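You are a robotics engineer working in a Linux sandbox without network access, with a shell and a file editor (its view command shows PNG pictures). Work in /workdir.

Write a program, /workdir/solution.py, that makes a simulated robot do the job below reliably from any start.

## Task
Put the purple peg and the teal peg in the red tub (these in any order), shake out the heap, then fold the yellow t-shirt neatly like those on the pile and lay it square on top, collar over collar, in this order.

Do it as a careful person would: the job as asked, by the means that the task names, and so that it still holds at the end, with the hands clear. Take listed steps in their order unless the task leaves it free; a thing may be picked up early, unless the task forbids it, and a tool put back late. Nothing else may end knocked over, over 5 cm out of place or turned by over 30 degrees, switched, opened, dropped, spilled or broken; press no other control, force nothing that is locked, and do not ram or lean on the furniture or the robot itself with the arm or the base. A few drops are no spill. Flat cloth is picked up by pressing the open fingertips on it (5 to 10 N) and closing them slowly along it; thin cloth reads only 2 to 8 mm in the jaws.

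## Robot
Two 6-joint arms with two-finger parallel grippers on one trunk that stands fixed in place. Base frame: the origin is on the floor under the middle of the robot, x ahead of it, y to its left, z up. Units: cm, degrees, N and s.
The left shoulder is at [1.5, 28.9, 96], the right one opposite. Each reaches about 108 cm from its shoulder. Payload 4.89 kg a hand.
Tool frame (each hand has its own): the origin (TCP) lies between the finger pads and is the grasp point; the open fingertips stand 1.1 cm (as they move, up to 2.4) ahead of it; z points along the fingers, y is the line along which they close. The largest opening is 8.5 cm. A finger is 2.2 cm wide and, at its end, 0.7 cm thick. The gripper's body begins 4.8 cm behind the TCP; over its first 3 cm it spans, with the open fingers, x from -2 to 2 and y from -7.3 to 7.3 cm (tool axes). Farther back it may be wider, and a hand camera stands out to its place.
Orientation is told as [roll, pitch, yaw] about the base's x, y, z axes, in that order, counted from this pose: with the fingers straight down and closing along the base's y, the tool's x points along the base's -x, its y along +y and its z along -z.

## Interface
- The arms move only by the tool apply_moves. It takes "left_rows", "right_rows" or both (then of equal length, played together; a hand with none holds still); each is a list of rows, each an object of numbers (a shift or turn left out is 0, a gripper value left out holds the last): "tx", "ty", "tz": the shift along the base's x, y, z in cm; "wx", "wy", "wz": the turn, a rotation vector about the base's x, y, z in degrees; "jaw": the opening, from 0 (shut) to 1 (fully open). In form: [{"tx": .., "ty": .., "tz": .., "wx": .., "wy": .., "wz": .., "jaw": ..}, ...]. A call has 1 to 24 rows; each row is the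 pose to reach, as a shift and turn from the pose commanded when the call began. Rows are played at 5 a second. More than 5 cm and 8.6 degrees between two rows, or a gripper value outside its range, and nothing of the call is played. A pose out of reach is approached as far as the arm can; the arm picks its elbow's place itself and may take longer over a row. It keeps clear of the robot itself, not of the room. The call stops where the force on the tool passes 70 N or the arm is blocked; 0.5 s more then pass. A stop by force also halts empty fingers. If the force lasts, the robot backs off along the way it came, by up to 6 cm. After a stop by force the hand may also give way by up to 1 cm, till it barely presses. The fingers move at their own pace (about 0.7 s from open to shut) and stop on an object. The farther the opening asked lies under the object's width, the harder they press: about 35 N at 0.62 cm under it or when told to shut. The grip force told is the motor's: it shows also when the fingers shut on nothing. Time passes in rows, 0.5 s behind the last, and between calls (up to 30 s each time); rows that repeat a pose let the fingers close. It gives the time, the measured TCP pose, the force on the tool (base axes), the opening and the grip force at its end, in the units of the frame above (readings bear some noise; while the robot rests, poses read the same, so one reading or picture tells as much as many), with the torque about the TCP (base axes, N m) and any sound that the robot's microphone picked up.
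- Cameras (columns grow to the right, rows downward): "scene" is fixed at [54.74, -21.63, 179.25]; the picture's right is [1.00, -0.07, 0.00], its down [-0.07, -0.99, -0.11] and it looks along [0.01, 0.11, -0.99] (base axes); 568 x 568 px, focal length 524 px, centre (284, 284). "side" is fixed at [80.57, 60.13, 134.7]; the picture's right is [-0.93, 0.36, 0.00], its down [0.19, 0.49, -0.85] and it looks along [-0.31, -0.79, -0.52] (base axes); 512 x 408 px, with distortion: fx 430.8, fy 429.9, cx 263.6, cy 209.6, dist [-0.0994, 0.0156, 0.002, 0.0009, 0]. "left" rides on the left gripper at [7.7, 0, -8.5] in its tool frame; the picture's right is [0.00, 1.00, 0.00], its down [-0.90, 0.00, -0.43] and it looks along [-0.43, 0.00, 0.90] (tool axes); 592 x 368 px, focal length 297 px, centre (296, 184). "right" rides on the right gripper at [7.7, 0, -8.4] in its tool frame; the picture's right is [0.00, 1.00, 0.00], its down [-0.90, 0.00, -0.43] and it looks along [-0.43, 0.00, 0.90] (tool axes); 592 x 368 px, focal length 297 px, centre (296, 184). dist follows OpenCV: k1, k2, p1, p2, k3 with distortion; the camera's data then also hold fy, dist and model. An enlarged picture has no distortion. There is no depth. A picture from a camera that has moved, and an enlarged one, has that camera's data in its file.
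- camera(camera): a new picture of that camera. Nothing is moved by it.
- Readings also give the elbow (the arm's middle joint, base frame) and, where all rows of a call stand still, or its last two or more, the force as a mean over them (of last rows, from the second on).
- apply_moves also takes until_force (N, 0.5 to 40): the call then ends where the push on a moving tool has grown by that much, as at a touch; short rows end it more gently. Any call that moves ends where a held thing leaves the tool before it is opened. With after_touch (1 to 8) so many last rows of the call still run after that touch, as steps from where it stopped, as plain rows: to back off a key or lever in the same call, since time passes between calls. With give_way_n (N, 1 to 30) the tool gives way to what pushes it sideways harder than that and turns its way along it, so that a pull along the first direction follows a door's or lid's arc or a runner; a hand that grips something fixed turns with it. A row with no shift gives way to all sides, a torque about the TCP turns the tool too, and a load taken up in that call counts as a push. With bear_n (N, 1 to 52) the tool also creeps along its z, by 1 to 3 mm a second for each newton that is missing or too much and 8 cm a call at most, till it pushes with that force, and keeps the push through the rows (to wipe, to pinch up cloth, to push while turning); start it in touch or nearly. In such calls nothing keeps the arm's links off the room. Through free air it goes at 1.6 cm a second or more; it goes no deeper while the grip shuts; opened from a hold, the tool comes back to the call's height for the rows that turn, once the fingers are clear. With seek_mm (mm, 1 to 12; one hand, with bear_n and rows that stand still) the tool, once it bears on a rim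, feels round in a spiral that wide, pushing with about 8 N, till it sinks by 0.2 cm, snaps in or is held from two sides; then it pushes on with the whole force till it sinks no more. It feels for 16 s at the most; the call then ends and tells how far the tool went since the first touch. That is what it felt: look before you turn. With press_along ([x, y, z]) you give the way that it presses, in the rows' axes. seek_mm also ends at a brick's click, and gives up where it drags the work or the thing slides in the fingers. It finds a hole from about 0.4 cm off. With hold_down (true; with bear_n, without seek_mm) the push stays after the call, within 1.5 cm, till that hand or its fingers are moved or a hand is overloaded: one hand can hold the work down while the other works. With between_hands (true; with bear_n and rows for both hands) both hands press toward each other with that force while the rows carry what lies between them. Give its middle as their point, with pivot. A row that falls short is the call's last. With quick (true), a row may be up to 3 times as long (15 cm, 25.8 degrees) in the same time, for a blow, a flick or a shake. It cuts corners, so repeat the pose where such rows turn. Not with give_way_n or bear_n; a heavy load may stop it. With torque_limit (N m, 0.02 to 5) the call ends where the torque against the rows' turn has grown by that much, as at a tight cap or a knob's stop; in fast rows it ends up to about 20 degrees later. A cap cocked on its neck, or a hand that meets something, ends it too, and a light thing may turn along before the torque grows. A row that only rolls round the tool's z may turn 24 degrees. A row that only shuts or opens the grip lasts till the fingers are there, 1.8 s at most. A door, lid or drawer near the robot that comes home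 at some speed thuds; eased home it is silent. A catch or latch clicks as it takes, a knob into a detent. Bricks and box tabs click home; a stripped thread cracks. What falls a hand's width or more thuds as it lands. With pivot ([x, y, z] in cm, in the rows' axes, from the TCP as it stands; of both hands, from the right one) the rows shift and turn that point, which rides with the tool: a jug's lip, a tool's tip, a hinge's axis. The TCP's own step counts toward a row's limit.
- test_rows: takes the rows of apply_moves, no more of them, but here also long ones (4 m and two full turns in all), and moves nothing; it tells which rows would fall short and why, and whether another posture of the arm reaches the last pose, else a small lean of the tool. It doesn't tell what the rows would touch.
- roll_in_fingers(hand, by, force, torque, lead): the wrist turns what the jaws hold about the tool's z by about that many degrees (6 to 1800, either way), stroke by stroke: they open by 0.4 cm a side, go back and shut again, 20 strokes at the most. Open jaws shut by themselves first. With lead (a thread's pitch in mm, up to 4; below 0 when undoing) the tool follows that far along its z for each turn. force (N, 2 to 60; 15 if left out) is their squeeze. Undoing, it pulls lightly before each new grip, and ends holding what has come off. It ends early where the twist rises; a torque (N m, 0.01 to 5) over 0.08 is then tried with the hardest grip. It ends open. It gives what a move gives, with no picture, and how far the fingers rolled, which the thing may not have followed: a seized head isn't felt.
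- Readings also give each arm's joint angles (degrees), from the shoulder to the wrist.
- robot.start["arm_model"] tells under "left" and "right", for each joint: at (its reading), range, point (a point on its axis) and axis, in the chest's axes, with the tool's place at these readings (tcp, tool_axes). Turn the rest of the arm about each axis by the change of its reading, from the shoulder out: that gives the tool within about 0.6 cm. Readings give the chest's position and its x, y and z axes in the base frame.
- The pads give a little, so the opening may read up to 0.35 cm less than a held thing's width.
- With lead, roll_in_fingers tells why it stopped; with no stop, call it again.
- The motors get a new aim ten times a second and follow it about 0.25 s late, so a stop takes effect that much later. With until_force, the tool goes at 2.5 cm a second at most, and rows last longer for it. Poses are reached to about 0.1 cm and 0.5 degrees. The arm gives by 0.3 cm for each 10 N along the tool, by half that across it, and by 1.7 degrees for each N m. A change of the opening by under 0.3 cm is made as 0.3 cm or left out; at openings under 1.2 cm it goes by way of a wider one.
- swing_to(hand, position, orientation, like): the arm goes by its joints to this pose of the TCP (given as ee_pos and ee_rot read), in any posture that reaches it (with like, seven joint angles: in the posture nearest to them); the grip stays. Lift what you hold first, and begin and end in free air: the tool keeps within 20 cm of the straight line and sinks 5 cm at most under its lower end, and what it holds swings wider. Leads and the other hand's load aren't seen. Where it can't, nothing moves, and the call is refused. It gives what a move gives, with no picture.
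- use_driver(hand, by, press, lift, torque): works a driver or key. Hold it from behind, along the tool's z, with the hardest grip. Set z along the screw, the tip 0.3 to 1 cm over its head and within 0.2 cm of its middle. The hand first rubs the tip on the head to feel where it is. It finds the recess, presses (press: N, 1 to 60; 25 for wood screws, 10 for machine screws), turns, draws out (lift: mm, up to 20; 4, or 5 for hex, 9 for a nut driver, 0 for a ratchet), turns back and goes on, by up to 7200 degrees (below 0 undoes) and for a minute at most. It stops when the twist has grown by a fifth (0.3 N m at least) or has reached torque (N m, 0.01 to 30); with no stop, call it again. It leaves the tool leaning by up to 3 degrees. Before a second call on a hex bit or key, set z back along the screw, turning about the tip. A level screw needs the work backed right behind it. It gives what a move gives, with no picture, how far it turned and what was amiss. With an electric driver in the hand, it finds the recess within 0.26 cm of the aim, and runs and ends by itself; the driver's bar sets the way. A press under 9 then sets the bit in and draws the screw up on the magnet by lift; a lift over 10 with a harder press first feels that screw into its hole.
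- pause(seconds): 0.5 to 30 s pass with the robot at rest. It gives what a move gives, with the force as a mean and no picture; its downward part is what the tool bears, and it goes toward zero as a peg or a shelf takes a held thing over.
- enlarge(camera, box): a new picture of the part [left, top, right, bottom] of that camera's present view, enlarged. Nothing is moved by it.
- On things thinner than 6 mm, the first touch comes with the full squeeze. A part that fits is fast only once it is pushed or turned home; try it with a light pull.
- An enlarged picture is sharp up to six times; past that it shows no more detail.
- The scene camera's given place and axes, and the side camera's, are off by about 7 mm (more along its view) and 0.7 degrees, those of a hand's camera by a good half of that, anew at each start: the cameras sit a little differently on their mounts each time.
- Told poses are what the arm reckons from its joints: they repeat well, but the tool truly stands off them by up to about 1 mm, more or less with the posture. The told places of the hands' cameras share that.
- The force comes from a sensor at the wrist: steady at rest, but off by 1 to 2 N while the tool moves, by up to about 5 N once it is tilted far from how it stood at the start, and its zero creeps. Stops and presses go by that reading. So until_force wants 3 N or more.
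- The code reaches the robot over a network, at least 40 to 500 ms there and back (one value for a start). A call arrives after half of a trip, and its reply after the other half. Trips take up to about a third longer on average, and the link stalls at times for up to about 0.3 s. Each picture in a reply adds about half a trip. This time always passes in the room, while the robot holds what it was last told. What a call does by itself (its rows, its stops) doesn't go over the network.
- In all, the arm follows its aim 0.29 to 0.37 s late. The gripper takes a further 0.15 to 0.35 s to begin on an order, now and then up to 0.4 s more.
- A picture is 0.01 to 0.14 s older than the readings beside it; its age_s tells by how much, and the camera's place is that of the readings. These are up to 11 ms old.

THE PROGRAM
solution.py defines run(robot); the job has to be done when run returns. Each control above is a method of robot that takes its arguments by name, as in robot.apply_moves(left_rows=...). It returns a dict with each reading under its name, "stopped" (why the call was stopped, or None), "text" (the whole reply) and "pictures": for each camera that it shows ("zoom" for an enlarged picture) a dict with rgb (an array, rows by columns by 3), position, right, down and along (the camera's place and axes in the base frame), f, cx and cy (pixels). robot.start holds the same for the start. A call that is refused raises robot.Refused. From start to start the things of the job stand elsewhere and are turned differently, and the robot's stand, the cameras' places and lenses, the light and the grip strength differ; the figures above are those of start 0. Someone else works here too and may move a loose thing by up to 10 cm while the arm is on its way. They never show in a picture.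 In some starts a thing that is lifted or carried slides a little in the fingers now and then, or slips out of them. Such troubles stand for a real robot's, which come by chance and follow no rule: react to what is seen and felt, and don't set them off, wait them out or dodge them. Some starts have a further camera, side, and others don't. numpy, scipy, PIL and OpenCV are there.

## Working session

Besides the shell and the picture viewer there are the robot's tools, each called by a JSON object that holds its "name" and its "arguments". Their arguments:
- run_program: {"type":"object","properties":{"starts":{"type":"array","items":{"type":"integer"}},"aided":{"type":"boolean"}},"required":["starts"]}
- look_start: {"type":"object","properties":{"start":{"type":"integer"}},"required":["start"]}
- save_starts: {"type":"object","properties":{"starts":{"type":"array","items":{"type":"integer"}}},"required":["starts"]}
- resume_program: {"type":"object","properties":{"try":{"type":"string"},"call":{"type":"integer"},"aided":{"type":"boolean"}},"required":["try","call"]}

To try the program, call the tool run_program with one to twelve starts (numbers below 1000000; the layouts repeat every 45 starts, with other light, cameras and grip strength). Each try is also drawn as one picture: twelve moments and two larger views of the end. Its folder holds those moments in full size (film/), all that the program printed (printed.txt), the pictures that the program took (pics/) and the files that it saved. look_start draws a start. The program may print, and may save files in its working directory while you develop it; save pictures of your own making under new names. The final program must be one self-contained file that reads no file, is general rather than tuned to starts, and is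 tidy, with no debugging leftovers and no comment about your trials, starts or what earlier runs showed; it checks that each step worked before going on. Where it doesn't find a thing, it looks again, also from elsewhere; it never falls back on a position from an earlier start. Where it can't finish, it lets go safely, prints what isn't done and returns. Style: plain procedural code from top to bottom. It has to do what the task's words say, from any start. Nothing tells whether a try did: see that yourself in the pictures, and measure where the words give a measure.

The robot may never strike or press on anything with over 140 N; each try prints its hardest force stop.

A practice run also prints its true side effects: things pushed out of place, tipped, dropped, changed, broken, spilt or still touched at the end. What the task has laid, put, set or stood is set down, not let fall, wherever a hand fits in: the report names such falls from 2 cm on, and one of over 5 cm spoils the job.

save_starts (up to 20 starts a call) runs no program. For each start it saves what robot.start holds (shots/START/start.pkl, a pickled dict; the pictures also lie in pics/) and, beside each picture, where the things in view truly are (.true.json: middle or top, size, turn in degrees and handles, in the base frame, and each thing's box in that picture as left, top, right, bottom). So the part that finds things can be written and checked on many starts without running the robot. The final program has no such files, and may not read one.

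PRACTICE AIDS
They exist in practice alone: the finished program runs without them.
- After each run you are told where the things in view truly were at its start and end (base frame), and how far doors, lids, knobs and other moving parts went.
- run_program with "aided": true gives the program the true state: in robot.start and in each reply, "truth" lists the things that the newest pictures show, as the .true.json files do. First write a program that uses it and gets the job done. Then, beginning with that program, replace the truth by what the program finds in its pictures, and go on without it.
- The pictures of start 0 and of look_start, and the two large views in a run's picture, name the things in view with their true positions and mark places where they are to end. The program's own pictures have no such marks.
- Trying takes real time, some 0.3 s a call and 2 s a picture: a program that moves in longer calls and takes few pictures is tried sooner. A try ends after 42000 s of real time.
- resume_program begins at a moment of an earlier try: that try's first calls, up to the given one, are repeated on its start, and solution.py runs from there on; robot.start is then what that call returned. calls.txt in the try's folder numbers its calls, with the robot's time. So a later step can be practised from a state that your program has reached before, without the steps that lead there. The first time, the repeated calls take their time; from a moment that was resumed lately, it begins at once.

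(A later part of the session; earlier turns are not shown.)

```bash
cd /workdir; wc -l src/p/*; cat src/p/1_head.py src/p/2_arm.py
```

```text
  165 src/p/1_head.py
  247 src/p/2_arm.py
  264 src/p/3_see.py
  116 src/p/4_pegs.py
  525 src/p/5_cloth.py
 1317 total
"""Put two pegs in a tub, then shake out a t-shirt, fold it and lay it on a pile.

Units are cm, degrees and N, in the robot's base frame. The pose of a hand is the
vector [x, y, z, yaw, lean_x, lean_y, opening]: where its shut fingertips are, its
roll about the fingers, which way and how far the fingers lean from straight down,
and the gap between the jaws.
"""
import cv2
import numpy as np
from scipy import ndimage
from scipy.spatial.transform import Rotation

HANDS = ("left", "right")
SIDE = {"left": 1, "right": -1}
FULL_OPENING = 8.5
FINGER_LENGTH = 2.4          # from the TCP to the shut fingertips
FINGERS_DOWN = np.diag([-1.0, 1.0, -1.0])

# The arms: the foot of each, the link lengths, and how far the wrist may be from the foot.
ARM_FOOT = {"left": np.array([6.0, 42.0, 96.0]), "right": np.array([6.0, -42.0, 96.0])}
UPPER_ARM, FOREARM, WRIST_OFFSET, WRIST_LINK, TOOL_LENGTH = 42.5, 39.2, 13.4, 10.0, 26.6
MAX_STRETCH = 80.4
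MAX_ROLL = 165.0
MAX_REACH = 105.5            # of the fingertips, near the table

# Balls that cover an arm. Each row: the share of the upper arm and of the forearm, then cm
# inward, along the wrist link, and along the tool's z, x and y, and last the radius.
BALLS = np.array(
    [[share, 0, 13.8, 0, 0, 0, 0, 9.5] for share in (0.5, 0.75, 1)]
    + [[1, 0, 1, 0, 0, 0, 0, 9.0]]
    + [[1, share, 1, 0, 0, 0, 0, 5.5] for share in (0.25, 0.45, 0.65, 0.85)]
    + [[1, 1, inward, 0, 0, 0, 0, 4.5] for inward in (-1, 6)]
    + [[1, 1, 13.4, link, 0, 0, 0, 5.7] for link in (-3, 1, 5)]
    + [[1, 1, 13.4, 10, along, 0, 0, 4.5] for along in (-3, 0.5, 4, 8, 12, 15.5)]
    + [[1, 1, 13.4, 10, 15.7, 7.7, 0, 3.3]]
    + [[1, 1, 13.4, 10, 18.8, 0, jaw, 2.7] for jaw in (-1, 1)]
    + [[1, 1, 13.4, 10, 24.4, 0, jaw, 1.0] for jaw in (-0.75, 0.75)])
LOW_BALLS = slice(6, None)   # those that can come near the table

# The map of the table top, indexed by x and y.
CELL = 0.25
MAP_CORNER = np.array([20.0, -85.0])
MAP = np.stack(np.meshgrid(np.arange(480), np.arange(600), indexing="ij"), -1) * CELL + MAP_CORNER

CRUISE = 15.0                # height over the table at which empty hands cross it
RIM_OVERHANG = 1.5           # how far the rim of a tall thing may stand out over its foot
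ELBOW_ROOM = 5.5             # and how far a pinching hand wants to be from that rim
HELD_WIDTH = 0.08            # shut jaws that read more than this hold something
THICKEST_CLOTH = 1.9         # and cloth reads less than this

HEAP_OPENING = 5.5
EDGE_OPENING = 4.2
FOLD_OPENING = 5.0
EDGE_CLEARANCE = 1.5         # how far outside a cloth's edge the outer finger comes down
EDGE_BITE = EDGE_OPENING - EDGE_CLEARANCE
EDGE_FOLLOW = 0.7
SLEEVE_DROP = 28.0           # how far the shirt hangs down from its sleeves
HEM_DROP = 39.5              # and from its hem
SWING_REACH = 36.0           # how far past the hem's place the hands swing
FOLD_ARCH = 0.8
FOLD_LEAN = 12.0
WIDTH_MARGIN = -0.1
TAPER = 1.5
COLLAR_SHIFT = 1.5
LENGTH_MARGIN = 1.0
FLIP_DRAG = 3.0
FLIP_LEAN = 15.0
CORNER_PITCH = 32.0
DRAG_PITCH = 16.0
DRAG_REACH = 107.0
DRAG_CENTRE = 2.5
LOOK_DISTANCE = 17.0
SWERVE_GAIN = 0.0
SWERVE_ZERO = 0.0
DRAG_LIFT = 7.0
DRAG_DESCENT = 1.6
PILE_ROUNDING = 0.7
TOLERANCE = 2.5
DRAG_SPREAD = 8.0            # the mean distance of a folded shirt's friction from its middle

state = {}


class Mishap(Exception):
    """A step went wrong in a way that a new attempt may mend."""


class Missed(Mishap):
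    """A pinch failed and left the shirt much as it lay."""


class GiveUp(Exception):
    """The job cannot be finished."""


# ---------------------------------------------------------------- plane geometry

def heading(angle):
    return np.array([np.cos(np.radians(angle)), np.sin(np.radians(angle))])


def angle_of(vector):
    return np.degrees(np.arctan2(vector[1], vector[0]))


def left_of(vector):
    return np.array([-vector[1], vector[0]])


def axes_of(axis):
    """The rows that turn (ahead, to the left) along this axis into x and y."""
    return np.array([axis, left_of(axis)])


def unit(vector):
    return vector / (np.linalg.norm(vector, axis=-1, keepdims=True) + 1e-9)


def wrap(angle, period=360.0):
    return (angle + period / 2) % period - period / 2


def cells(mask):
    return MAP[mask]


def map_value(layer, points):
    index = np.rint((np.asarray(points)[..., :2] - MAP_CORNER) / CELL).astype(int)
    return layer[np.clip(index[..., 0], 0, layer.shape[0] - 1), np.clip(index[..., 1], 0, layer.shape[1] - 1)]


def farthest(points, direction):
    """The middle of the few points that lie farthest in this direction."""
    if not len(points):
        raise Mishap("the shirt does not lie as expected")
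    along = points @ direction
    return points[along > along.max() - 0.35].mean(0)


def rectangle(points):
    """The smallest rectangle round the points: middle, long axis, length and width."""
    middle, (first, second), angle = cv2.minAreaRect(points.astype(np.float32))
    axis = heading(angle if first >= second else angle + 90)
    return {"middle": np.array(middle), "axis": axis, "length": max(first, second), "width": min(first, second)}


def outline(points, outward, stations):
    """How far the points reach outward at each station along the direction to its left."""
    along, across = points @ outward, points @ left_of(outward)
    return np.array([along[abs(across - station) < 0.5].max(initial=-1e3) for station in stations])


def edge_line(points, outward, one_end, other_end):
    """The straight edge on the outward side, between two points: a point of it and its normal."""
    stations = np.linspace(one_end @ left_of(outward), other_end @ left_of(outward), 33)
    reach = outline(points, outward, stations)
    along = stations - stations[16]
    slope = np.median((reach[16:] - reach[:17]) / (along[16:] - along[:17]))
    offset = np.median(reach - slope * along)
    on_line = abs(reach - offset - slope * along) < 0.5
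    if on_line.sum() > 12:
        slope, offset = np.polyfit(along[on_line], reach[on_line], 1)
    return offset * outward + stations[16] * left_of(outward), unit(outward - slope * left_of(outward))


# ---------------------------------------------------------------- the arms

def pose(place, height, yaw, lean=(0, 0), opening=0.0):
    """A pose at a height over the table."""
    return np.array([place[0], place[1], state["table"] + height, yaw, lean[0], lean[1], opening], float)


def shifted(start, by=(0, 0), up=0.0, opening=None):
    moved = start + np.array([by[0], by[1], up, 0, 0, 0, 0])
    if opening is not None:
        moved[6] = opening
    return moved


def tool_axes(poses):
    zero = np.zeros(len(poses))
    lean = Rotation.from_rotvec(np.radians(np.column_stack([poses[:, 5], -poses[:, 4], zero])))
    roll = Rotation.from_rotvec(np.radians(np.column_stack([zero, zero, poses[:, 3]])))
    return (lean * roll).as_matrix() @ FINGERS_DOWN


def finger_shortening(opening):
    """How far the fingertips draw back as the jaws open."""
    return 5.7 - np.sqrt(5.7 ** 2 - (opening / 2 - 0.5) ** 2)


def turned_pose(tips, turn, near_yaw, opening):
    """The pose of a hand that is turned so from pointing straight down."""
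    fingers = turn.apply([0, 0, -1])
    lean = unit(fingers[:2]) * np.degrees(np.arccos(np.clip(-fingers[2], -1, 1)))
    roll = Rotation.from_rotvec(np.radians([lean[1], -lean[0], 0])).inv() * turn
    return np.array([*tips, near_yaw + wrap(np.degrees(roll.as_rotvec()[2]) - near_yaw), *lean, opening])


def measured_pose(hand, near_yaw):
    reply = state["reply"]
    turn = Rotation.from_euler("xyz", reply[hand + "_ee_rot"], degrees=True)
    tips = reply[hand + "_ee_pos"] + turn.apply([0, 0, -FINGER_LENGTH])
    return turned_pose(tips, turn, near_yaw, min(reply[hand + "_width"], FULL_OPENING))


def arm_balls(hand, poses):
    """For each pose: the middles of the balls that cover the arm, and by how many cm it is
    out of reach or too near the table and the things on it."""
    axes = tool_axes(poses)
    fingers = axes[:, :, 2]
    flange = poses[:, :3] - TOOL_LENGTH * fingers - ARM_FOOT[hand]
    distance = np.maximum(np.hypot(flange[:, 0], flange[:, 1]), WRIST_OFFSET)
    bearing = np.arctan2(flange[:, 1], flange[:, 0]) + SIDE[hand] * np.arcsin(WRIST_OFFSET / distance)
    normal = np.column_stack([-np.sin(bearing), np.cos(bearing), 0 * bearing])
    inward = -SIDE[hand] * normal
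    link = unit(np.cross(fingers, normal))
    wrist = flange - WRIST_LINK * link - WRIST_OFFSET * inward
    stretch = np.linalg.norm(wrist, axis=1, keepdims=True)
    along = (UPPER_ARM ** 2 - FOREARM ** 2 + stretch ** 2) / (2 * stretch)
    elbow = unit(wrist) * along + np.cross(unit(wrist), normal) * np.sqrt(np.maximum(UPPER_ARM ** 2 - along ** 2, 0))
    knuckle = axes[:, :, 1] * (2.0 + 0.32 * poses[:, 6:])
    parts = np.stack([elbow, wrist - elbow, inward, link, fingers, axes[:, :, 0], knuckle], 1)
    balls = ARM_FOOT[hand] + BALLS[:, :7] @ parts

    roll = np.arctan2((axes[:, :, 1] * link).sum(1), (axes[:, :, 1] * np.cross(link, fingers)).sum(1))
    strain = np.maximum(stretch[:, 0] - MAX_STRETCH, 0) * 3 + np.maximum(np.degrees(abs(roll)) - MAX_ROLL, 0)
    low = balls[:, LOW_BALLS]
    gap = np.full(low.shape[:2], 99.0)
    for height, distances in state["obstacles"]:
        above = np.maximum(low[..., 2] - state["table"] - height, 0)
        gap = np.minimum(gap, np.hypot(np.maximum(map_value(distances, low), 0), above))
    return balls, strain + np.maximum(BALLS[LOW_BALLS, 7] + 0.6 - gap, 0).max(1)


def within_reach(hand, places, radius=MAX_REACH):
    """The places, drawn toward the arm's foot where they lie too far from it."""
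    offsets = places - ARM_FOOT[hand][:2]
    return ARM_FOOT[hand][:2] + offsets * np.minimum(radius / np.linalg.norm(offsets, axis=-1, keepdims=True), 1)


def overlap(balls, other_balls):
    """By how many cm the two arms come too near each other."""
    gaps = np.linalg.norm(balls[:, :, None] - other_balls[:, None], axis=-1) - BALLS[:, 7, None] - BALLS[:, 7]
    return np.maximum(-gaps.min((1, 2)), 0)


def choose(options):
    """From each hand's (poses, costs), the cheapest poses that are in reach and clear."""
    wanted = list(options)
    options = {hand: options.get(hand, (state[hand][None], np.zeros(1))) for hand in HANDS}
    balls, costs, strains, best = {}, {}, {}, {}
    for hand, (poses, cost) in options.items():
        balls[hand], strains[hand] = arm_balls(hand, poses)
        costs[hand] = cost + 40 * strains[hand]
        best[hand] = costs[hand].argmin()
    for weight in (0.3, 1, 4, 30):
        if not overlap(*[balls[hand][best[hand]][None] for hand in HANDS])[0]:
            break
        for hand, other in (HANDS, HANDS[::-1]):
            few = np.argsort(costs[hand])[:250]
            best[hand] = few[(costs[hand][few] + weight * overlap(balls[hand][few], balls[other][best[other]][None])).argmin()]
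    tight(options, balls, strains, best)  #dev
    return {hand: options[hand][0][best[hand]] for hand in wanted}


def leaning(wish, before=None):
    """Options for choose: the wished pose with any lean, the nearer the wish and the pose before the cheaper."""
    steps = np.arange(-70, 71, 5.0)
    poses = np.tile(wish, (len(steps) ** 2, 1))
    poses[:, 4:6] += np.stack(np.meshgrid(steps, steps), -1).reshape(-1, 2)
    poses = poses[np.hypot(poses[:, 4], poses[:, 5]) <= 75]
    cost = ((poses[:, 4:6] - wish[4:6]) ** 2).sum(1) / 400
    if before is not None:
        cost += ((poses[:, 4:6] - before[4:6]) ** 2).sum(1) / 600
    return poses, cost


def pitched(place, yaws, opening, lean=(0, 0)):
    """Options for choose: poses with both fingertips on the table, the nearer the wished lean the cheaper."""
    poses = np.array([pose(place + 0.6 * np.sin(np.radians(2 * pitch)) * heading(yaw), 1.1 * abs(np.sin(np.radians(pitch))),
                           yaw, pitch * heading(yaw), opening) for yaw in yaws for pitch in range(-44, 61, 4)])
    return poses, ((poses[:, 4:6] - lean) ** 2).sum(1) / 400 + (wrap(poses[:, 3] - yaws[0], 180) / 15) ** 2


def with_leans(wishes):
    """A run of wished poses, each given the lean that keeps it in reach and clear."""
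    goals, before = [], state
    for wish in wishes:
        before = choose({hand: leaning(wish[hand], before.get(hand)) for hand in wish})
        goals.append(before)
    return goals


def tcp_and_turn(poses):
    axes = tool_axes(poses)
    return poses[:, :3] - FINGER_LENGTH * axes[:, :, 2], Rotation.from_matrix(axes)


def rows_through(goals, pace=4.5):
    """Each hand's poses, one for each row, on straight legs through the goals."""
    now = {hand: state[hand] for hand in HANDS if any(hand in goal for goal in goals)}
    rows = {hand: [] for hand in now}
    for goal in goals:
        count = 1
        for hand in goal:
            places, turns = tcp_and_turn(np.linspace(now[hand], goal[hand], 9))
            step = np.linalg.norm(np.diff(places, axis=0), axis=1).max() / pace
            turn = np.degrees((turns[1:] * turns[:-1].inv()).magnitude()).max() / 8.2
            count = max(count, int(np.ceil(8 * max(step, turn))))
        for hand in now:
            leg = np.linspace(now[hand], goal.get(hand, now[hand]), count + 1)[1:]
            leg[:, 6] = leg[-1, 6]
            rows[hand] += list(leg)
            now[hand] = leg[-1]
    return {hand: np.array(poses) for hand, poses in rows.items()}


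def play(rows, **options):
    """Plays the rows. Returns why they ended early, or None."""
    for first in range(0, len(next(iter(rows.values()))), 24):
        arguments = {}
        for hand in rows:
            poses = np.vstack([state[hand], rows[hand][first:first + 24]])
            places, turns = tcp_and_turn(poses)
            steps = np.hstack([places[1:] - places[0], np.degrees((turns[1:] * turns[0].inv()).as_rotvec())])
            arguments[hand + "_rows"] = [dict(zip(("tx", "ty", "tz", "wx", "wy", "wz"), step)) for step in steps.tolist()]
            for row, was, opening in zip(arguments[hand + "_rows"], poses[:, 6], poses[1:, 6]):
                if opening != was:
                    row["jaw"] = float(opening / FULL_OPENING)
            state[hand] = poses[-1]
        reply = state["reply"] = state["robot"].apply_moves(**arguments, **options)
        brief(reply, len(poses) - 1, options)  #dev
        reached = {hand: measured_pose(hand, state[hand][3]) for hand in rows}
        trouble = reply["stopped"]
        if not trouble and any(np.linalg.norm(reached[hand][:3] - state[hand][:3]) > 1.5 for hand in rows):
            trouble = "a hand fell short of its goal"
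        if trouble:
            for hand in rows:
                gripping = state[hand][6] < 1.4 and reached[hand][6] < 2.4
                state[hand] = shifted(reached[hand], opening=state[hand][6] if gripping else None)
            return trouble
    return None


def move(*goals, pace=4.5):
    trouble = play(rows_through(goals, pace))
    if trouble:
        raise Mishap(trouble)


def tightness(rows):
    """The worst want of reach or room along the rows, in cm."""
    shapes = [arm_balls(hand, rows.get(hand, state[hand][None])) for hand in HANDS]
    return (overlap(shapes[0][0], shapes[1][0]) + shapes[0][1] + shapes[1][1]).max()


def parked(hand):
    return np.array([52, 36 * SIDE[hand], state["table"] + 38, 0, 0, 0, state[hand][6]])


def raised(poses):
    """The poses lifted to the height at which hands cross the table."""
    return choose({hand: leaning(shifted(low, up=max(state["table"] + CRUISE - low[2], 0))) for hand, low in poses.items()})


def travel(goal):
    """Takes hands up, across the table and down to the goal, by a way that keeps the arms apart."""
    start, above = raised({hand: state[hand] for hand in goal}), raised(goal)
    ways = [[above]]
    for hand in goal:
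        aside = shifted(start[hand], (0, 12 * SIDE[hand]))
        ways += [[{hand: above[hand]}, above], [{hand: aside}, above], [{**above, hand: parked(hand)}, above]]
    ways.append([{hand: parked(hand) for hand in goal}, above])
    ways = [distinct([start, *way, goal]) for way in ways]
    if ways[0]:
        move(*min(ways, key=lambda way: round(tightness(rows_through(way)), 1) + 0.01 * len(way)))


def distinct(goals):
    """The goals without those that change nothing."""
    now, kept = {hand: state[hand] for hand in HANDS}, []
    for goal in goals:
        if any(abs(goal[hand] - now[hand]).max() > 0.01 for hand in goal):
            kept.append(goal)
            now.update(goal)
    return kept


def feel(above, depth):
    """Lowers the shut right hand from a pose until it touches. Returns the height of what it touched."""
    travel({"left": parked("left"), "right": above})
    if not play(rows_through([{"right": shifted(above, up=-depth)}], 2.0), until_force=4):
        raise GiveUp("nothing was felt where a top was seen")
    touched = state["right"][2] - 0.7 * np.sin(np.radians(np.hypot(*above[4:6])))
    move({"right": above})
    return touched


def holds(hand):
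    return state[hand][6] < 1.4 and state["reply"][hand + "_width"] > HELD_WIDTH


def hold_cloth(hands):
    return all(holds(hand) and state["reply"][hand + "_width"] < THICKEST_CLOTH for hand in hands)


def check_grip(hands):
    if not hold_cloth(hands):
        raise Mishap("the cloth slipped out of the fingers")
```

```bash
cd /workdir; sed -n 1,420p src/p/5_cloth.py
```

```text
# ---------------------------------------------------------------- pinching cloth

def pinch(places, across, opening, turn, follows, height, steps, lean=(0, 0)):
    """Presses each hand's open fingertips on the cloth at its place and shuts them along a direction, in so
    many steps. Each hand shifts by its follow as it shuts, and it can turn on by turn afterwards."""
    square = wrap(angle_of(across) - 90, 180)
    yaws = {hand: [yaw + twist for yaw in (square, square - 180, square + 180)
                   if abs(yaw) < 140 and abs(yaw + turn + 20 * SIDE[hand]) < 148
                   for twist in (0, -10, 10, -20, 20, -30, 30, -40, 40)] for hand in places}
    if len(places) == 1:
        travel({hand: parked(hand) for hand in HANDS if hand not in places})
    poses = choose({hand: pitched(place, yaws[hand] or [square], opening, lean) for hand, place in places.items()})
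    down, rows = {}, {}
    for hand in poses:
        down[hand], shut = shifted(poses[hand], up=height), shifted(poses[hand], follows[hand], height, 0.0)
        down[hand][:3] += finger_shortening(opening) * tool_axes(down[hand][None])[0, :, 2]
        rows[hand] = np.vstack([np.linspace(down[hand], shifted(shut, opening=1.4), steps + 1)[1:], shut])
    travel({hand: shifted(down[hand], up=2.4) for hand in down})
    if play(rows_through([down], 0.9)) or any(state["reply"][hand + "_contact_force"][2] > 28 for hand in down):
        state["elbow room"] -= 1.0
        raise Missed("the fingers came down on something")
    if play(rows) or not hold_cloth(down):
        raise Missed("the fingers caught no cloth")
    hand_shots("pinch", down)  #dev


def pinch_edge(grips, across, turn=0.0, opening=EDGE_OPENING, height=0.0, lean=(0, 0)):
    """Pinches the shirt's edge at each hand's grip. The outer finger sweeps the edge toward the inner one."""
    inward = {hand: across * np.sign((state["shirt"] - grips[hand]) @ across) for hand in grips}
    pinch({hand: grips[hand] + (opening / 2 - EDGE_CLEARANCE) * inward[hand] for hand in grips}, across, opening, turn,
          {hand: EDGE_FOLLOW * opening / 2 * inward[hand] for hand in grips}, height, 4, lean)


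def release(aways, opening=3.5):
    """Opens the jaws and draws each hand off the cloth in its direction."""
    move({hand: shifted(state[hand], opening=opening) for hand in aways})
    move(*with_leans([{hand: shifted(state[hand], share * aways[hand], up) for hand in aways}
                      for share, up in ((1, 0.3), (1.3, 5))]), pace=2.5)


def lowered(poses, height):
    return {hand: shifted(high, up=min(state["table"] + height - high[2], 0)) for hand, high in poses.items()}


def let_go():
    """Lowers whatever the hands hold to the table, opens them and lifts them clear."""
    holding = [hand for hand in HANDS if holds(hand)]
    if any(state[hand][2] > state["table"] + 18 for hand in holding):
        for hand in HANDS:
            if hand not in holding:
                play(rows_through([{hand: shifted(state[hand], up=3)}, {hand: parked(hand)}]))
        room = np.minimum(state["room"], 16) - 0.15 * np.linalg.norm(MAP - [70, -5], axis=-1)
        state["shirt"] = MAP.reshape(-1, 2)[room.argmax()]
        across = state["shirt"] - np.mean([state[hand][:2] for hand in holding], 0)
        over = {hand: shifted(state[hand], across) for hand in holding}
        play(rows_through(with_leans([over, lowered(over, 10)]), 3.0))
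    if any(state[hand][2] > state["table"] + 3 for hand in holding):
        play(rows_through(with_leans([lowered({hand: state[hand] for hand in holding}, 2)]), 1.0), until_force=5)
    shut = [hand for hand in HANDS if state[hand][6] < 1.4]
    if shut:
        play(rows_through([{hand: shifted(state[hand], opening=4.0) for hand in shut}]))
    play(rows_through([raised({hand: state[hand] for hand in HANDS})]))


def persist(step, *arguments):
    """Runs a step that begins with a look at the shirt, and runs it again after a missed pinch."""
    for _ in range(2):
        try:
            return step(*arguments)
        except Missed as missed:
            note("MISSED", missed)  #dev
            let_go()
    return step(*arguments)


def see_shirt(height, share=0.5):
    return find_shirt(look(state["shirt"]), height, share)


# ---------------------------------------------------------------- shaking out

def find_site(footprint, reached, angles, wish):
    """The place and direction on the table at which a footprint has room and the hands reach their
    points. All are given as (ahead, to the left); reached lists (hand, point, radius)."""
    origins = MAP[::4, ::4].reshape(-1, 2)
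    origins = origins[np.linalg.norm(origins - wish, axis=1) < 30]
    best = (np.inf, None, None)
    for angle in angles:
        frame = axes_of(heading(angle))
        room = map_value(state["room"], origins[:, None] + footprint @ frame).min(1)
        cost = np.maximum(2.0 - room, 0) ** 2 + 0.04 * np.linalg.norm(origins - wish, axis=1) + abs(angle - angles[0]) / 10
        for hand, point, radius in reached:
            places = origins + point @ frame
            cost += np.maximum(np.linalg.norm(places - ARM_FOOT[hand][:2], axis=1) - radius, 0) ** 2 / 30
            cost += np.maximum(ELBOW_ROOM - map_value(state["elbow room"], places), 0) ** 2 / 8
        if cost.min() < best[0]:
            best = (cost.min(), origins[cost.argmin()], frame[0])
    note("site", best[0], best[1], angle_of(best[2]))  #dev
    return best[1:]


def covering(profile):
    """Points all over a symmetric shape, given as (ahead, half width) pairs."""
    stations, halves = np.transpose(profile)
    return np.array([(ahead, share * np.interp(ahead, stations, halves))
                     for ahead in np.union1d(stations, np.arange(stations[0], stations[-1], 3))
                     for share in np.linspace(-1, 1, 11)])


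def pair(middle, axis, span, height, yaws, lean=0.0):
    """Poses for two hands that hold an edge square to the axis."""
    return {hand: pose(middle + SIDE[hand] * span / 2 * left_of(axis), height, yaws[hand], lean * axis) for hand in HANDS}


def hand_span():
    return np.linalg.norm(state["left"][:2] - state["right"][:2])


def hand_turn(places, axis):
    """By how much the line between the hands must turn to lie square to the axis."""
    return wrap(angle_of(left_of(axis)) - angle_of(places["left"][:2] - places["right"][:2]))


def draw_taut(goal):
    """Moves the hands toward a goal until the cloth between them pulls."""
    check_grip(HANDS)
    play(rows_through([goal], 0.5), until_force=3)
    check_grip(HANDS)


def hang_and_shake(middle, axis, drop, loose, widest):
    """Lifts the pinched shirt clear of the table, draws it taut between the hands and shakes it.
    Returns the hands' yaws."""
    start, span = (state["left"][:2] + state["right"][:2]) / 2, hand_span()
    turn = hand_turn(state, axis)
    loose = max(loose, span - 1)
    widest = max(widest, loose + 3)
    wishes = []
    for share, rise in ((0, 0.25), (0.15, 0.55), (0.4, 0.8), (0.7, 1)):
        wishes.append(pair(start + share * (middle - start), heading(angle_of(axis) - (1 - share) * turn),
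                           span + share * (loose - span), rise * (drop + 3),
                           {hand: state[hand][3] + share * turn for hand in HANDS}))
    yaws = {hand: state[hand][3] + turn for hand in HANDS}
    *goals, highest = with_leans(wishes + [pair(middle, axis, widest, drop + 14, yaws)])
    taut = {hand: shifted(highest[hand], up=-11) for hand in HANDS}
    move(*goals, {hand: shifted(taut[hand], -SIDE[hand] * (widest - loose) / 2 * left_of(axis)) for hand in HANDS})
    draw_taut(taut)
    high, = with_leans([{hand: shifted(state[hand], up=11) for hand in HANDS}])
    if play({hand: np.repeat([high[hand], state[hand]] * 2, (2, 2, 2, 4), 0) for hand in HANDS}, quick=True):
        raise Mishap("the shake was cut short")
    check_grip(HANDS)
    fixed_shots("hang")  #dev
    return yaws


def pinch_heap(points, axis):
    """Pinches a heap at the two ends of its longest span, for holding it square to the axis."""
    angle = max(range(-135, 45, 3), key=lambda each: np.ptp(points @ heading(each)))
    places = {}
    for hand in HANDS:
        end = farthest(points, -SIDE[hand] * heading(angle))
        places[hand] = points[np.linalg.norm(points - end, axis=1) < 5].mean(0)
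    note("ends", places)  #dev
    pinch(places, left_of(heading(angle)), HEAP_OPENING, hand_turn(places, axis), dict.fromkeys(HANDS, (0, 0)), 0.2, 0)


def pinch_sleeves(points, frame, axis):
    """Pinches a spread shirt by its sleeves, for holding it square to the axis."""
    upper = points[(points - frame["origin"]) @ frame["axis"] > 0.55 * frame["length"]]
    grips = {hand: farthest(upper, (-0.3, SIDE[hand]) @ axes_of(frame["axis"])) for hand in HANDS}
    note("sleeves", grips)  #dev
    pinch_edge(grips, left_of(frame["axis"]), hand_turn(grips, axis))


def shake_by_ends(frame):
    """Takes the heap by its ends, or a shirt with a known frame by its sleeves, shakes it and lays it down
    sideways. Returns the direction of the free edge."""
    shirt = see_shirt(0.5, 0.85)[0]
    snap("heap", shirt)  #dev
    start = SLEEVE_DROP - 3
    origin, axis = find_site(covering([(3, 10), (10, 15), (start - 8, 16.5), (start - 0.5, 16.5)]),
                             [("right", (start, -21), 98), ("right", (0, -20), 96), ("left", (0, 20), 78)],
                             [90, 86, 82, 94], state["shirt"] - [2, 19])
    if frame:
        pinch_sleeves(cells(shirt), frame, axis)
    else:
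        pinch_heap(cells(shirt), axis)
    yaws = hang_and_shake(origin + start * axis, axis, SLEEVE_DROP, 0 if frame else 32, 44)
    move(*with_leans([pair(origin + ahead * axis, axis, hand_span() - slack, height, yaws)
                      for ahead, height, slack in ((start - 5, SLEEVE_DROP - 8, 0.5), (10, 10.5, 1), (0, 2.0, 2))]), pace=3.5)
    release(dict.fromkeys(HANDS, -0.5 * axis), 5.0)
    state["shirt"] = origin + 12 * axis
    return axis


def shake_by_hem(outward):
    """Takes the shirt by the corners of the hem that lies outward, shakes it and swings it out face down,
    with the hem toward the robot. Returns the direction of the collar."""
    shirt, views = see_shirt(0.5)
    snap("lay1", shirt)  #dev
    note("print", *[print_area(shirt, views, (colour,)) for colour in ("red", "teal", "blue", "white")])  #dev
    face_up = print_area(shirt, views, ("red",)) < print_area(shirt, views, ("teal", "white")) + 1
    corners = [farthest(cells(shirt), heading(angle_of(outward) + turn)) for turn in (38, -38)]
    along = unit(corners[0] - corners[1])
    grips = dict(zip(HANDS if face_up else HANDS[::-1], (corners[0] - 1.5 * along, corners[1] + 1.5 * along)))
    hem, axis = find_site(covering([(-2.5, 8), (-0.5, 16), (2, 17), (6, 16), (19, 15.5), (24, 19), (30, 23), (36, 23), (41, 10)]),
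                          [(hand, (ahead, aside * SIDE[hand]), 97) for hand in HANDS
                           for ahead, aside in ((SWING_REACH, 14), (32, 20), (3, 15.5))],
                          [0, -4, 4, -8, 8, -12, 12, -16, 16], state["shirt"] - [20, -7])
    note("hem", corners, face_up)  #dev
    pinch_edge(grips, left_of(along), hand_turn(grips, axis))
    yaws = hang_and_shake(hem + (SWING_REACH - 26) * axis, axis, HEM_DROP, 24, 32)

    far, landed = with_leans([pair(hem + SWING_REACH * axis, axis, hand_span(), HEM_DROP + 5.5, yaws, 15),
                              pair(hem + EDGE_BITE * axis, axis, hand_span() - 1, 1.3, yaws, 20)])
    move({hand: shifted(far[hand], -26 * axis, -3) for hand in HANDS})
    rows = {}
    for hand in HANDS:
        throw = [shifted(far[hand], back * axis, up) for back, up in ((-18, -2), (-8, -1), (0, 0), (-1, -7), (-4, -14))]
        rows[hand] = np.vstack([throw, np.linspace(throw[-1], landed[hand], 10)[1:]])
    note("swing", far, landed, [arm_balls(hand, rows[hand])[1].max() for hand in HANDS])  #dev
    if play(rows, quick=True):
        raise Mishap("the swing was cut short")
    check_grip(HANDS)
    release(dict.fromkeys(HANDS, -1.5 * axis))
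    state["shirt"] = hem + 20 * axis
    return axis


def lies_flat(shirt, frame):
    """Whether the body has its full length, and its full width all the way up from the hem."""
    points, left, stations = cells(shirt) - frame["origin"], left_of(frame["axis"]), np.arange(2.5, 20, 2.5)
    widths = outline(points, left, -stations) + outline(points, -left, stations)
    note("widths", widths)  #dev
    return widths.min() > 0.63 * frame["length"] and frame["length"] > 1.2 * frame["width"]


def shake_out():
    """Shakes the shirt out until it lies flat and face down. Returns its cells and its frame."""
    frame = None
    for _ in range(4):
        try:
            axis = persist(shake_by_hem, persist(shake_by_ends, frame))
            shirt, views = see_shirt(0.5)
            frame = measure_shirt(shirt, axis)
            note("frame", frame); snap("lay2", shirt)  #dev
            if _ < FORCE_REDO: continue  #dev
            if lies_flat(shirt, frame) and print_area(shirt, views, ("teal", "white")) < 15:
                return shirt, frame
        except Mishap as mishap:
            note("MISHAP", mishap)  #dev
            let_go()
            frame = None
    raise GiveUp("the shirt would not lie flat")


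# ---------------------------------------------------------------- folding

def carry_over(grips, line, outward, rests):
    """Carries the edge that was pinched at the grips in an arch across a line, to rest at each hand's height."""
    wishes = []
    for angle in (35, 70, 105, 145, 180):
        wish, share = {}, angle / 180
        for hand, grip in grips.items():
            radius = max((grip - line) @ outward - EDGE_BITE, 1.0)
            beyond = (state[hand][:2] - line) @ outward
            slack = np.interp(radius, (4, 10), (-0.5, 0.6))
            aside = radius * heading(angle)[0] + (beyond - radius) * max(1 - 2 * share, 0) + slack * share
            wish[hand] = pose(within_reach(hand, state[hand][:2] + (aside - beyond) * outward),
                              FOLD_ARCH * radius * heading(angle)[1] + rests[hand] * min(1.6 * share + 0.3, 1),
                              state[hand][3], FOLD_LEAN * share * outward)
        wishes.append(wish)
    move(*with_leans(wishes), pace=3.0)
    check_grip(grips)
    hand_shots("fold", grips)  #dev
    release(dict.fromkeys(grips, -3.0 * outward), 3.0)


def side_grips(shirt, frame, far_hand, outward):
    """Where to take a side of the shirt: its sleeve by the far hand, and by the other hand near the hem,
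    where there is room."""
    points = cells(shirt)
    ahead = (points - frame["origin"]) @ frame["axis"]
    edge = np.array([farthest(points[abs(ahead - station) < 0.6], outward) for station in np.arange(2.4, 6)])
    low = edge[np.minimum(map_value(state["elbow room"], edge), ELBOW_ROOM).argmax()]
    sleeve = farthest(points[ahead > frame["length"] / 2], unit(outward + 0.3 * frame["axis"])) - 0.5 * frame["axis"]
    return {hand: sleeve if hand == far_hand else low for hand in HANDS}


def fold_side(shirt, frame, far_hand, line, outward, layers):
    """Folds what lies beyond a line in across it. Returns the shirt's cells afterwards."""
    for attempts_left in range(4, -1, -1):
        grips = side_grips(shirt, frame, far_hand, outward)
        grips = {hand: grip for hand, grip in grips.items() if (grip - line) @ outward > 2.2}
        note("side", far_hand, grips, line, outward)  #dev
        if not grips:
            return shirt
        if not attempts_left:
            raise Mishap("a side of the shirt would not fold in")
        try:
            pinch_edge(grips, outward)
            carry_over(grips, line, outward, {hand: 1.3 + 0.5 * layers if hand == far_hand else 1.6 for hand in grips})
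        except Mishap as missed:
            note("MISSED", missed)  #dev
            let_go()
        shirt = see_shirt(0.7)[0]
        snap("side", shirt)  #dev


def fold_sides(shirt, frame):
    """Folds both sides in, to the width of the pile, and the hem a little narrower so that it will not show.
    Returns the shirt's cells afterwards."""
    for layers, hand in enumerate(HANDS, 1):
        outward = SIDE[hand] * left_of(frame["axis"])
        line = frame["origin"] + ((state["pile"]["width"] + WIDTH_MARGIN) / 2 - TAPER) * outward
        flare = (TAPER + SIDE[hand] * COLLAR_SHIFT) / frame["length"]
        shirt = fold_side(shirt, frame, hand, line, unit(outward - flare * frame["axis"]), layers)
    return shirt


def end_grip(shirt, frame, side, inset=2.1):
    """The point of a folded shirt's lower edge just inside its left (1) or right (-1) corner."""
    points = cells(shirt) - frame["origin"]
    corner = np.median(outline(points, side * left_of(frame["axis"]), -side * np.arange(3, 8)))
    aside = side * (corner - inset)
    reach = outline(points, -frame["axis"], [-aside])[0]
    return frame["origin"] + np.array([-reach, aside]) @ axes_of(frame["axis"])


def fold_hem_up(shirt, axis):
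    """Folds the hem up toward the collar, to the length of the pile. If the collar lies too far off, the
    shirt is first drawn nearer."""
    for _ in range(3):
        strip = measure_shirt(shirt, axis)
        note("strip", strip)  #dev
        axis = strip["axis"]
        grips = {hand: end_grip(shirt, strip, SIDE[hand]) for hand in HANDS}
        half = strip["length"] - state["pile"]["length"] - LENGTH_MARGIN
        try:
            pinch_edge(grips, axis)
        except Missed as missed:
            note("MISSED", missed)  #dev
            let_go()
            shirt = see_shirt(0.7)[0]
            continue
        nearer = max(np.linalg.norm(grips[hand] + (2 * half - EDGE_BITE) * axis - ARM_FOOT[hand][:2]) for hand in HANDS) - 99
        note("nearer", nearer)  #dev
        if nearer > 2.5:
            move(*with_leans([{hand: shifted(state[hand], -back * axis, 6) for hand in HANDS} for back in (0, nearer - 2.2)]),
                 pace=2.5)
            grips = {hand: grips[hand] - nearer * axis for hand in HANDS}
        line = (grips["left"] + grips["right"]) / 2 + half * axis
        carry_over(grips, line, -axis, dict.fromkeys(HANDS, 2.8))
        state["shirt"] = line + 11 * axis
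        return axis
    raise Mishap("the hem would not fold up")


# ---------------------------------------------------------------- stacking

def see_folded(axis, front_up):
    """The cells and the frame of the folded shirt on the table."""
    pictures = look(state["shirt"], 50)
    shirt = find_folded(pictures, 1.2)
    folded = measure_shirt(shirt, axis)
    note("bundle", folded); snap("bundle", shirt)  #dev
    if any(abs(folded[size] - state["pile"][size]) > 5.5 for size in ("width", "length")):
        raise GiveUp("the folded shirt has not the size of those on the pile")
    if front_up and print_area(shirt, [from_above(picture, 1.2) for picture in pictures], ("red", "white")) < 5:
        raise GiveUp("the folded shirt does not lie front up")
    return shirt, folded


def turn_over(axis):
    """Lifts the folded shirt by the corners of its last fold and lays it down front up, turned so that one
    of these corners points toward the pile. Returns the new direction of the collar."""
    shirt, folded = see_folded(axis, front_up=False)
    axis, length = folded["axis"], folded["length"]
    edge, facing = find_site(covering([(-2, 10), (length + FLIP_DRAG, 10)]),
                             [("left", (3, -6.5), 91), ("right", (3, 6.5), 88), ("right", (length - 4, 6.5), 88)],
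                             [125, 130, 135, 140, 145], state["pile"]["middle"] + [-18, 34])
    turn = wrap(angle_of(-facing) - angle_of(axis))
    pinch_edge({hand: end_grip(shirt, folded, SIDE[hand]) for hand in HANDS}, axis, turn, FOLD_OPENING, 0.15)
    start, span = (state["left"][:2] + state["right"][:2]) / 2, hand_span() + 0.3
    yaws = {hand: state[hand][3] for hand in HANDS}
    wishes = [pair(start + ahead * axis, axis, span, height, yaws) for ahead, height in ((1, 7), (4, 17), (4, length + 4))]
    across = edge + (length + FLIP_DRAG + 1) * facing - start - 4 * axis
    wishes += [pair(start + 4 * axis + share * across, heading(angle_of(axis) + share * turn), span, length + 4,
                    {hand: yaws[hand] + share * turn for hand in HANDS}, -share * FLIP_LEAN) for share in (0.33, 0.67, 1)]
    wishes += [pair(edge + ahead * facing, -facing, span, height, {hand: yaws[hand] + turn for hand in HANDS}, -FLIP_LEAN)
               for ahead, height in ((length / 2 + FLIP_DRAG + 1, length / 2 + 2.5), (FLIP_DRAG + 4, 4), (3, 1.6))]
    goals = with_leans(wishes)
    note("flip", turn, goals[5], goals[-1])  #dev
    move(*goals[:6], pace=3.0)
    check_grip(HANDS)
    fixed_shots("flip")  #dev
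    move(*goals[6:], pace=2.2)
    check_grip(HANDS)
    release(dict.fromkeys(HANDS, -2.5 * facing), 3.5)
    state["shirt"] = edge + length / 2 * facing
    return facing


def drag_path(start, first, goal, last, trail):
    """A way for a pinched corner from start to goal along which the cloth, trailing behind it by a length,
    swings from the first heading to the last. Returns its places and how far the cloth has turned at each."""
    ends = start - trail * first, goal - trail * last
    pulls = np.linalg.norm(goal - start) * np.linspace(0.1, 0.8, 12)
    share = np.linspace(0, 1, 49)[:, None]
    paths = []
    for out in pulls:
        for into in pulls:
            second, third = ends[0] + out * first, ends[1] - into * last
            near = (1 - share) ** 2 * ends[0] + 2 * share * (1 - share) * second + share ** 2 * third
            far = (1 - share) ** 2 * second + 2 * share * (1 - share) * third + share ** 2 * ends[1]
            paths.append(within_reach("right", near + share * (far - near) + trail * unit(far - near), DRAG_REACH))
    paths = np.array(paths)
    headings = np.tile(first, paths.shape[:2] + (1,))
    for step in range(1, len(share)):
        headings[:, step] = unit(paths[:, step] - paths[:, step - 1] + trail * headings[:, step - 1])
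```

```bash
cd /workdir; sed -n 420,530p src/p/5_cloth.py; cat src/dev.py src/v16.py build.sh
```

```text
        headings[:, step] = unit(paths[:, step] - paths[:, step - 1] + trail * headings[:, step - 1])
    slant = np.degrees(np.arccos(np.clip((unit(np.diff(paths, axis=1)) * headings[:, 1:]).sum(-1), -1, 1)))
    miss = np.degrees(np.linalg.norm(headings[:, -1] - last, axis=1))
    reach = np.linalg.norm(paths - ARM_FOOT["right"][:2], axis=-1).max(1)
    best = (miss ** 2 / 4 + (slant.max(1) / 15) ** 2 + slant[:, -8:].mean(1) / 10 + np.maximum(reach - 100, 0) / 5).argmin()
    note("path miss", miss[best], "slant", slant[best].max(), slant[best, -1], "reach", reach[best])  #dev
    return paths[best, 2::2], wrap(angle_of(headings[best, 2::2].T) - angle_of(first))


def collar_bearing(shirt, axis):
    """The direction from the right hand to the middle of the folded shirt's collar end."""
    along, across = axes_of(axis) @ (cells(shirt) - state["right"][:2]).T
    across = across[along > along.max() - 7]
    return angle_of(axis) + angle_of([along.max() - 2, (across.min() + across.max()) / 2])


def drag(places, yaws, goal):
    """Draws the pinched corner through the places: high enough to clear the pile's edge, and down to the goal."""
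    pile, wishes = state["pile"], []
    for place, yaw in zip(places, yaws):
        outside = (abs(axes_of(pile["axis"]) @ (place - pile["middle"])) - [pile["length"] / 2, pile["width"] / 2]).max()
        height = min(np.interp(outside, (6, 9 + DRAG_LIFT), (pile["height"] + DRAG_LIFT, 5)),
                     pile["height"] + 1.6 + DRAG_DESCENT * np.linalg.norm(goal - place))
        wishes.append({"right": pose(place, height, yaw, (DRAG_PITCH, 12) @ axes_of(heading(yaw)))})
    move(*with_leans(wishes), pace=3.0)
    check_grip(["right"])


def draw_onto_pile(axis):
    """Pinches the right corner of the last fold and draws the shirt by it up onto the pile. The hand pinches
    with a lean, so that righting it raises the other corner too. Near the end the left hand looks how the
    shirt trails, and the rest of the way is bent to set it straight."""
    shirt, folded = see_folded(axis, front_up=True)
    axis, pile = folded["axis"], state["pile"]
    for inset in np.arange(2.3, 5.5, 0.5):
        grip = end_grip(shirt, folded, -1, inset)
        corner = axes_of(axis) @ (grip - folded["middle"]) + [FOLD_OPENING - EDGE_CLEARANCE - 0.3, -0.5]
        goal = pile["middle"] + (corner - [0.6, 0]) @ axes_of(pile["axis"])
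        if np.linalg.norm(goal - ARM_FOOT["right"][:2]) < MAX_REACH:
            break
    note("inset", inset)  #dev
    pinch_edge({"right": grip}, axis, wrap(angle_of(pile["axis"]) - angle_of(axis)), FOLD_OPENING, 0.15,
               -CORNER_PITCH * left_of(axis))
    held, bearing = state["right"], collar_bearing(shirt, axis)
    lever = corner - [DRAG_CENTRE, 0]
    first, last = [unit(lever) @ axes_of(each) for each in (axis, pile["axis"])]
    places, turns = drag_path(held[:2], first, goal, last, (lever @ lever + DRAG_SPREAD ** 2) / np.linalg.norm(lever))
    to_go = np.linalg.norm(places - goal, axis=1)
    stop = max(abs(to_go - LOOK_DISTANCE).argmin(), 1)
    note("drag", corner, goal, "held", held, "bearing", bearing, "stop", places[stop], turns[stop], turns[-1], to_go[stop])  #dev
    drag([held[:2], *places[:stop + 1]], [held[3], *held[3] + turns[:stop + 1]], goal)

    trailing = heading(angle_of(axis) + turns[stop])
    travel(choose({"left": viewpoints(places[stop] + 15 * heading(bearing + turns[stop]), 42, -55)}))
    error = wrap(collar_bearing(find_shirt([photograph("left")], 1.5)[0], trailing) - bearing - turns[stop])
    swerve = np.clip(SWERVE_GAIN * (SWERVE_ZERO - error), -4, 5)
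    swerve += SWERVE_ADD  #dev
    note("DRAG", state["right"], "error", error, "swerve", swerve); snap("drag", n=1); side_shot()  #dev
    bend = np.interp(to_go / to_go[stop], (0, 0.35, 0.7, 1), (0, 1, 1, 0))[:, None] * swerve * left_of(-last)
    drag(within_reach("right", places + bend, DRAG_REACH)[stop + 1:], held[3] + turns[stop + 1:], goal)
    note("END", state["right"])  #dev
    release({"right": 2.0 * last}, 4.0)


def check_stack():
    """Compares the edges of the laid shirt with those of the pile."""
    pile = state["pile"]
    shirt = find_folded(pile_pictures(), pile["height"] + 1.2)
    points = (cells(shirt) - pile["middle"]) @ axes_of(pile["axis"]).T
    beyond = abs(np.percentile(points, (0.2, 99.8), axis=0)) - [pile["length"] / 2, pile["width"] / 2] - PILE_ROUNDING
    note("laid", measure_shirt(shirt, pile["axis"]), "beyond", beyond.ravel()); snap("laid", shirt)  #dev
    if abs(beyond).max() > TOLERANCE:
        raise GiveUp("an edge of the shirt lies %.1f cm off the pile's" % abs(beyond).max())


def stack_shirt(axis):
    axis = persist(turn_over, axis)
    locate_pile()
    persist(draw_onto_pile, axis)
    check_stack()


def run(robot):
    state.clear()
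    state.update(robot=robot, reply=robot.start, obstacles=[])
    variant()  #dev
    state.update({hand: measured_pose(hand, 0) for hand in HANDS})
    left_to_do = ["put the pegs in the tub", "shake out the heap", "fold the t-shirt", "lay it square on the pile"]
    try:
        pictures = survey()
        snap("survey")  #dev
        put_pegs_in_tub(pictures)
        left_to_do.pop(0)
        study_pile(pictures)
        find_shirt(pictures, 2.0)
        map_table(pictures + look(state["shirt"] - [8, 0]))
        shirt, frame = shake_out()
        left_to_do.pop(0)
        axis = fold_hem_up(fold_sides(shirt, frame), frame["axis"])
        left_to_do.pop(0)
        stack_shirt(axis)
        left_to_do.pop(0)
    except (Mishap, GiveUp, robot.Refused, ValueError, IndexError) as trouble:
        note("TROUBLE", trouble, __import__("traceback").format_exc()); fixed_shots("trouble")  #dev
        let_go()
        print("Not done: %s (%s)." % (", ".join(left_to_do), trouble))


# ---- development hooks
import os, time, pickle, sys
_LOG = open('log.txt', 'a'); _D = {'pics': [], 'n': 0, 't0': time.time(), 'truth': None}
np.set_printoptions(precision=1, suppress=True, linewidth=250)
def _fmt(x):
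    if isinstance(x, dict): return '{' + ' '.join('%s:%s' % (k, _fmt(v)) for k, v in x.items() if k != 'cells') + '}'
    if isinstance(x, (list, tuple)): return '[' + ' '.join(_fmt(v) for v in x) + ']'
    if isinstance(x, (float, np.floating)): return '%.4g' % x
    if isinstance(x, np.ndarray) and x.shape == (2,) and abs(np.linalg.norm(x) - 1) < 1e-3: return '<%.1f>' % angle_of(x)
    return str(x)
def note(*a): _LOG.write(' '.join(_fmt(x) for x in a) + '\n'); _LOG.flush()
def _caller():
    f = sys._getframe(2); names = []
    while f and len(names) < 2:
        if f.f_code.co_name not in ('play', 'move', 'choose', 'with_leans', '<listcomp>', '<dictcomp>'): names.append(f.f_code.co_name)
        f = f.f_back
    return '<'.join(names)
def brief(r, n, options):
    extra = [l for l in r['text'].split('\n') if l and not l.startswith(('clock', 'left_', 'right_', 'chest')) and 'joints allow' not in l]
    note('  .', _caller(), 'n%d' % n, options or '', 'clk', r['clock'], 'real %.0f' % (time.time() - _D['t0']),
         *['| %s F%s w%.2f' % (measured_pose(h, state[h][3])[:6], np.array(r[h + '_contact_force']), r[h + '_width']) for h in HANDS], r['stopped'] or '', extra or '')
def tight(options, balls, strains, best):
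    o = overlap(*[balls[h][best[h]][None] for h in HANDS])[0]; s = [strains[h][best[h]] for h in HANDS]
    if o > 0.3 or max(s) > 0.3: note('  TIGHT', _caller(), 'overlap', o, 'strain', s, *[options[h][0][best[h]] for h in HANDS])
class _Spy:
    def __init__(s, robot): s.r = robot; s.Refused = robot.Refused
    def __getattr__(s, k): return getattr(s.r, k)
    def camera(s, camera):
        r = s.r.camera(camera=camera)
        if r.get('truth'): _D['truth'] = {**(_D['truth'] or {}), **{t['name']: t for t in r['truth']}}
        return r
def keep(cam, picture): _D['pics'] = _D['pics'][-3:] + [(cam, dict(picture), state['reply'].get(cam + '_width'))]
def snap(tag, mask=None, n=2):
    _D['n'] += 1; t = (_D['truth'] or {}).get('yellow t-shirt')
    if t and tag not in ('peg', 'tub', 'pegs', 'pile'): note('TRUTH', tag, {k: v for k, v in t.items() if k not in ('name', 'box', 'corners')})
    pickle.dump({'pics': _D['pics'][-n:], 'truth': _D['truth'], 'mask': None if mask is None else np.packbits(mask), 'table': state['table'],
                 'hands': {h: state[h] for h in HANDS}, 'pile': {k: v for k, v in state.get('pile', {}).items() if k != 'cells'}}, open('%02d_%s.pkl' % (_D['n'], tag), 'wb'))
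def _shots(tag, cams):
    _D['truth'] = {k: v for k, v in (_D['truth'] or {}).items() if k != 'yellow t-shirt'}
    for c in cams: keep(c, state['robot'].camera(camera=c)['pictures'][c])
    snap(tag, n=len(cams))
def hand_shots(tag, hands):
    if tag in SHOTS: _shots(tag + 'H', list(hands))
def fixed_shots(tag):
    if tag in SHOTS: _shots(tag + 'F', [c for c in ('side', 'scene') if c in state['robot'].start['pictures']][:2])
SHOTS = ('trouble',)
def start_number(): return int(os.getcwd().split('start')[-1].split('_')[0])
def variant():
    state['robot'] = _Spy(state['robot'])
    v = VARIANTS.get(start_number(), {}); globals().update(v); note('variant', v)
_find_site = find_site
def find_site(footprint, reached, angles, wish):
    o, a = _find_site(footprint, reached, angles, wish); _D['n'] += 1
    im = np.dstack([np.clip(state['room'] * 20 + 128, 0, 255).astype('u1')] * 3); im[state['room'] < 0, 2] = 0
    for h, d in state["obstacles"][-1:]: im[abs(d) < 0.3] = (255, 0, 255)
    for p in o + np.array(footprint) @ np.array([a, left_of(a)]): cv2.circle(im, tuple(int(v) for v in ((p - MAP_CORNER) / CELL)[::-1]), 2, (0, 0, 255), -1)
    cv2.imwrite('%02d_site.png' % _D['n'], np.rot90(im)); return o, a
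FORCE_REDO = 0
SWERVE_ADD = 0
SIDE_SHOT = True
def side_shot():
    if not SIDE_SHOT: return
    try:
        R = state['robot']; d = angle_of(state['pile']['middle'] - [62, 22]); move({'left': pose((62, 22), 26, d, 40 * heading(d), state['left'][6])})
        p = R.camera(camera='left')['pictures']['left']
        r = np.r_[state['pile']['middle'] + 9 * state['pile']['axis'], 81] - p['position']; z = r @ p['along']
        u, v, k = p['cx'] + p['f'] * (r @ p['right']) / z, p['cy'] + p['f'] * (r @ p['down']) / z, p['f'] / z
        e = R.enlarge(camera='left', box=[int(max(u - 27 * k, 0)), int(max(v - 17 * k, 0)), int(min(u + 27 * k, 591)), int(min(v + 17 * k, 367))])
        keep('zoom', e['pictures']['zoom']); snap('sideshot', n=1)
    except Exception as error: note('SHOT FAILED', repr(error))
VARIANTS = {n: dict(SWERVE_ADD=b) for n, b in {294: 3, 292: 3, 283: 3, 274: -3, 278: -3, 290: -3}.items()}
#!/bin/bash
# build.sh dev [variants.py] | final
cd /workdir
if [ "$1" = final ]; then cat src/p/*.py | grep -v '#dev$' > solution.py
else (cat src/p/*.py src/dev.py; if [ -n "$2" ]; then cat "$2"; else echo 'VARIANTS = {}'; fi) > solution.py; fi
python3 -c "import ast;ast.parse(open('/workdir/solution.py').read())"; wc -l solution.py
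```

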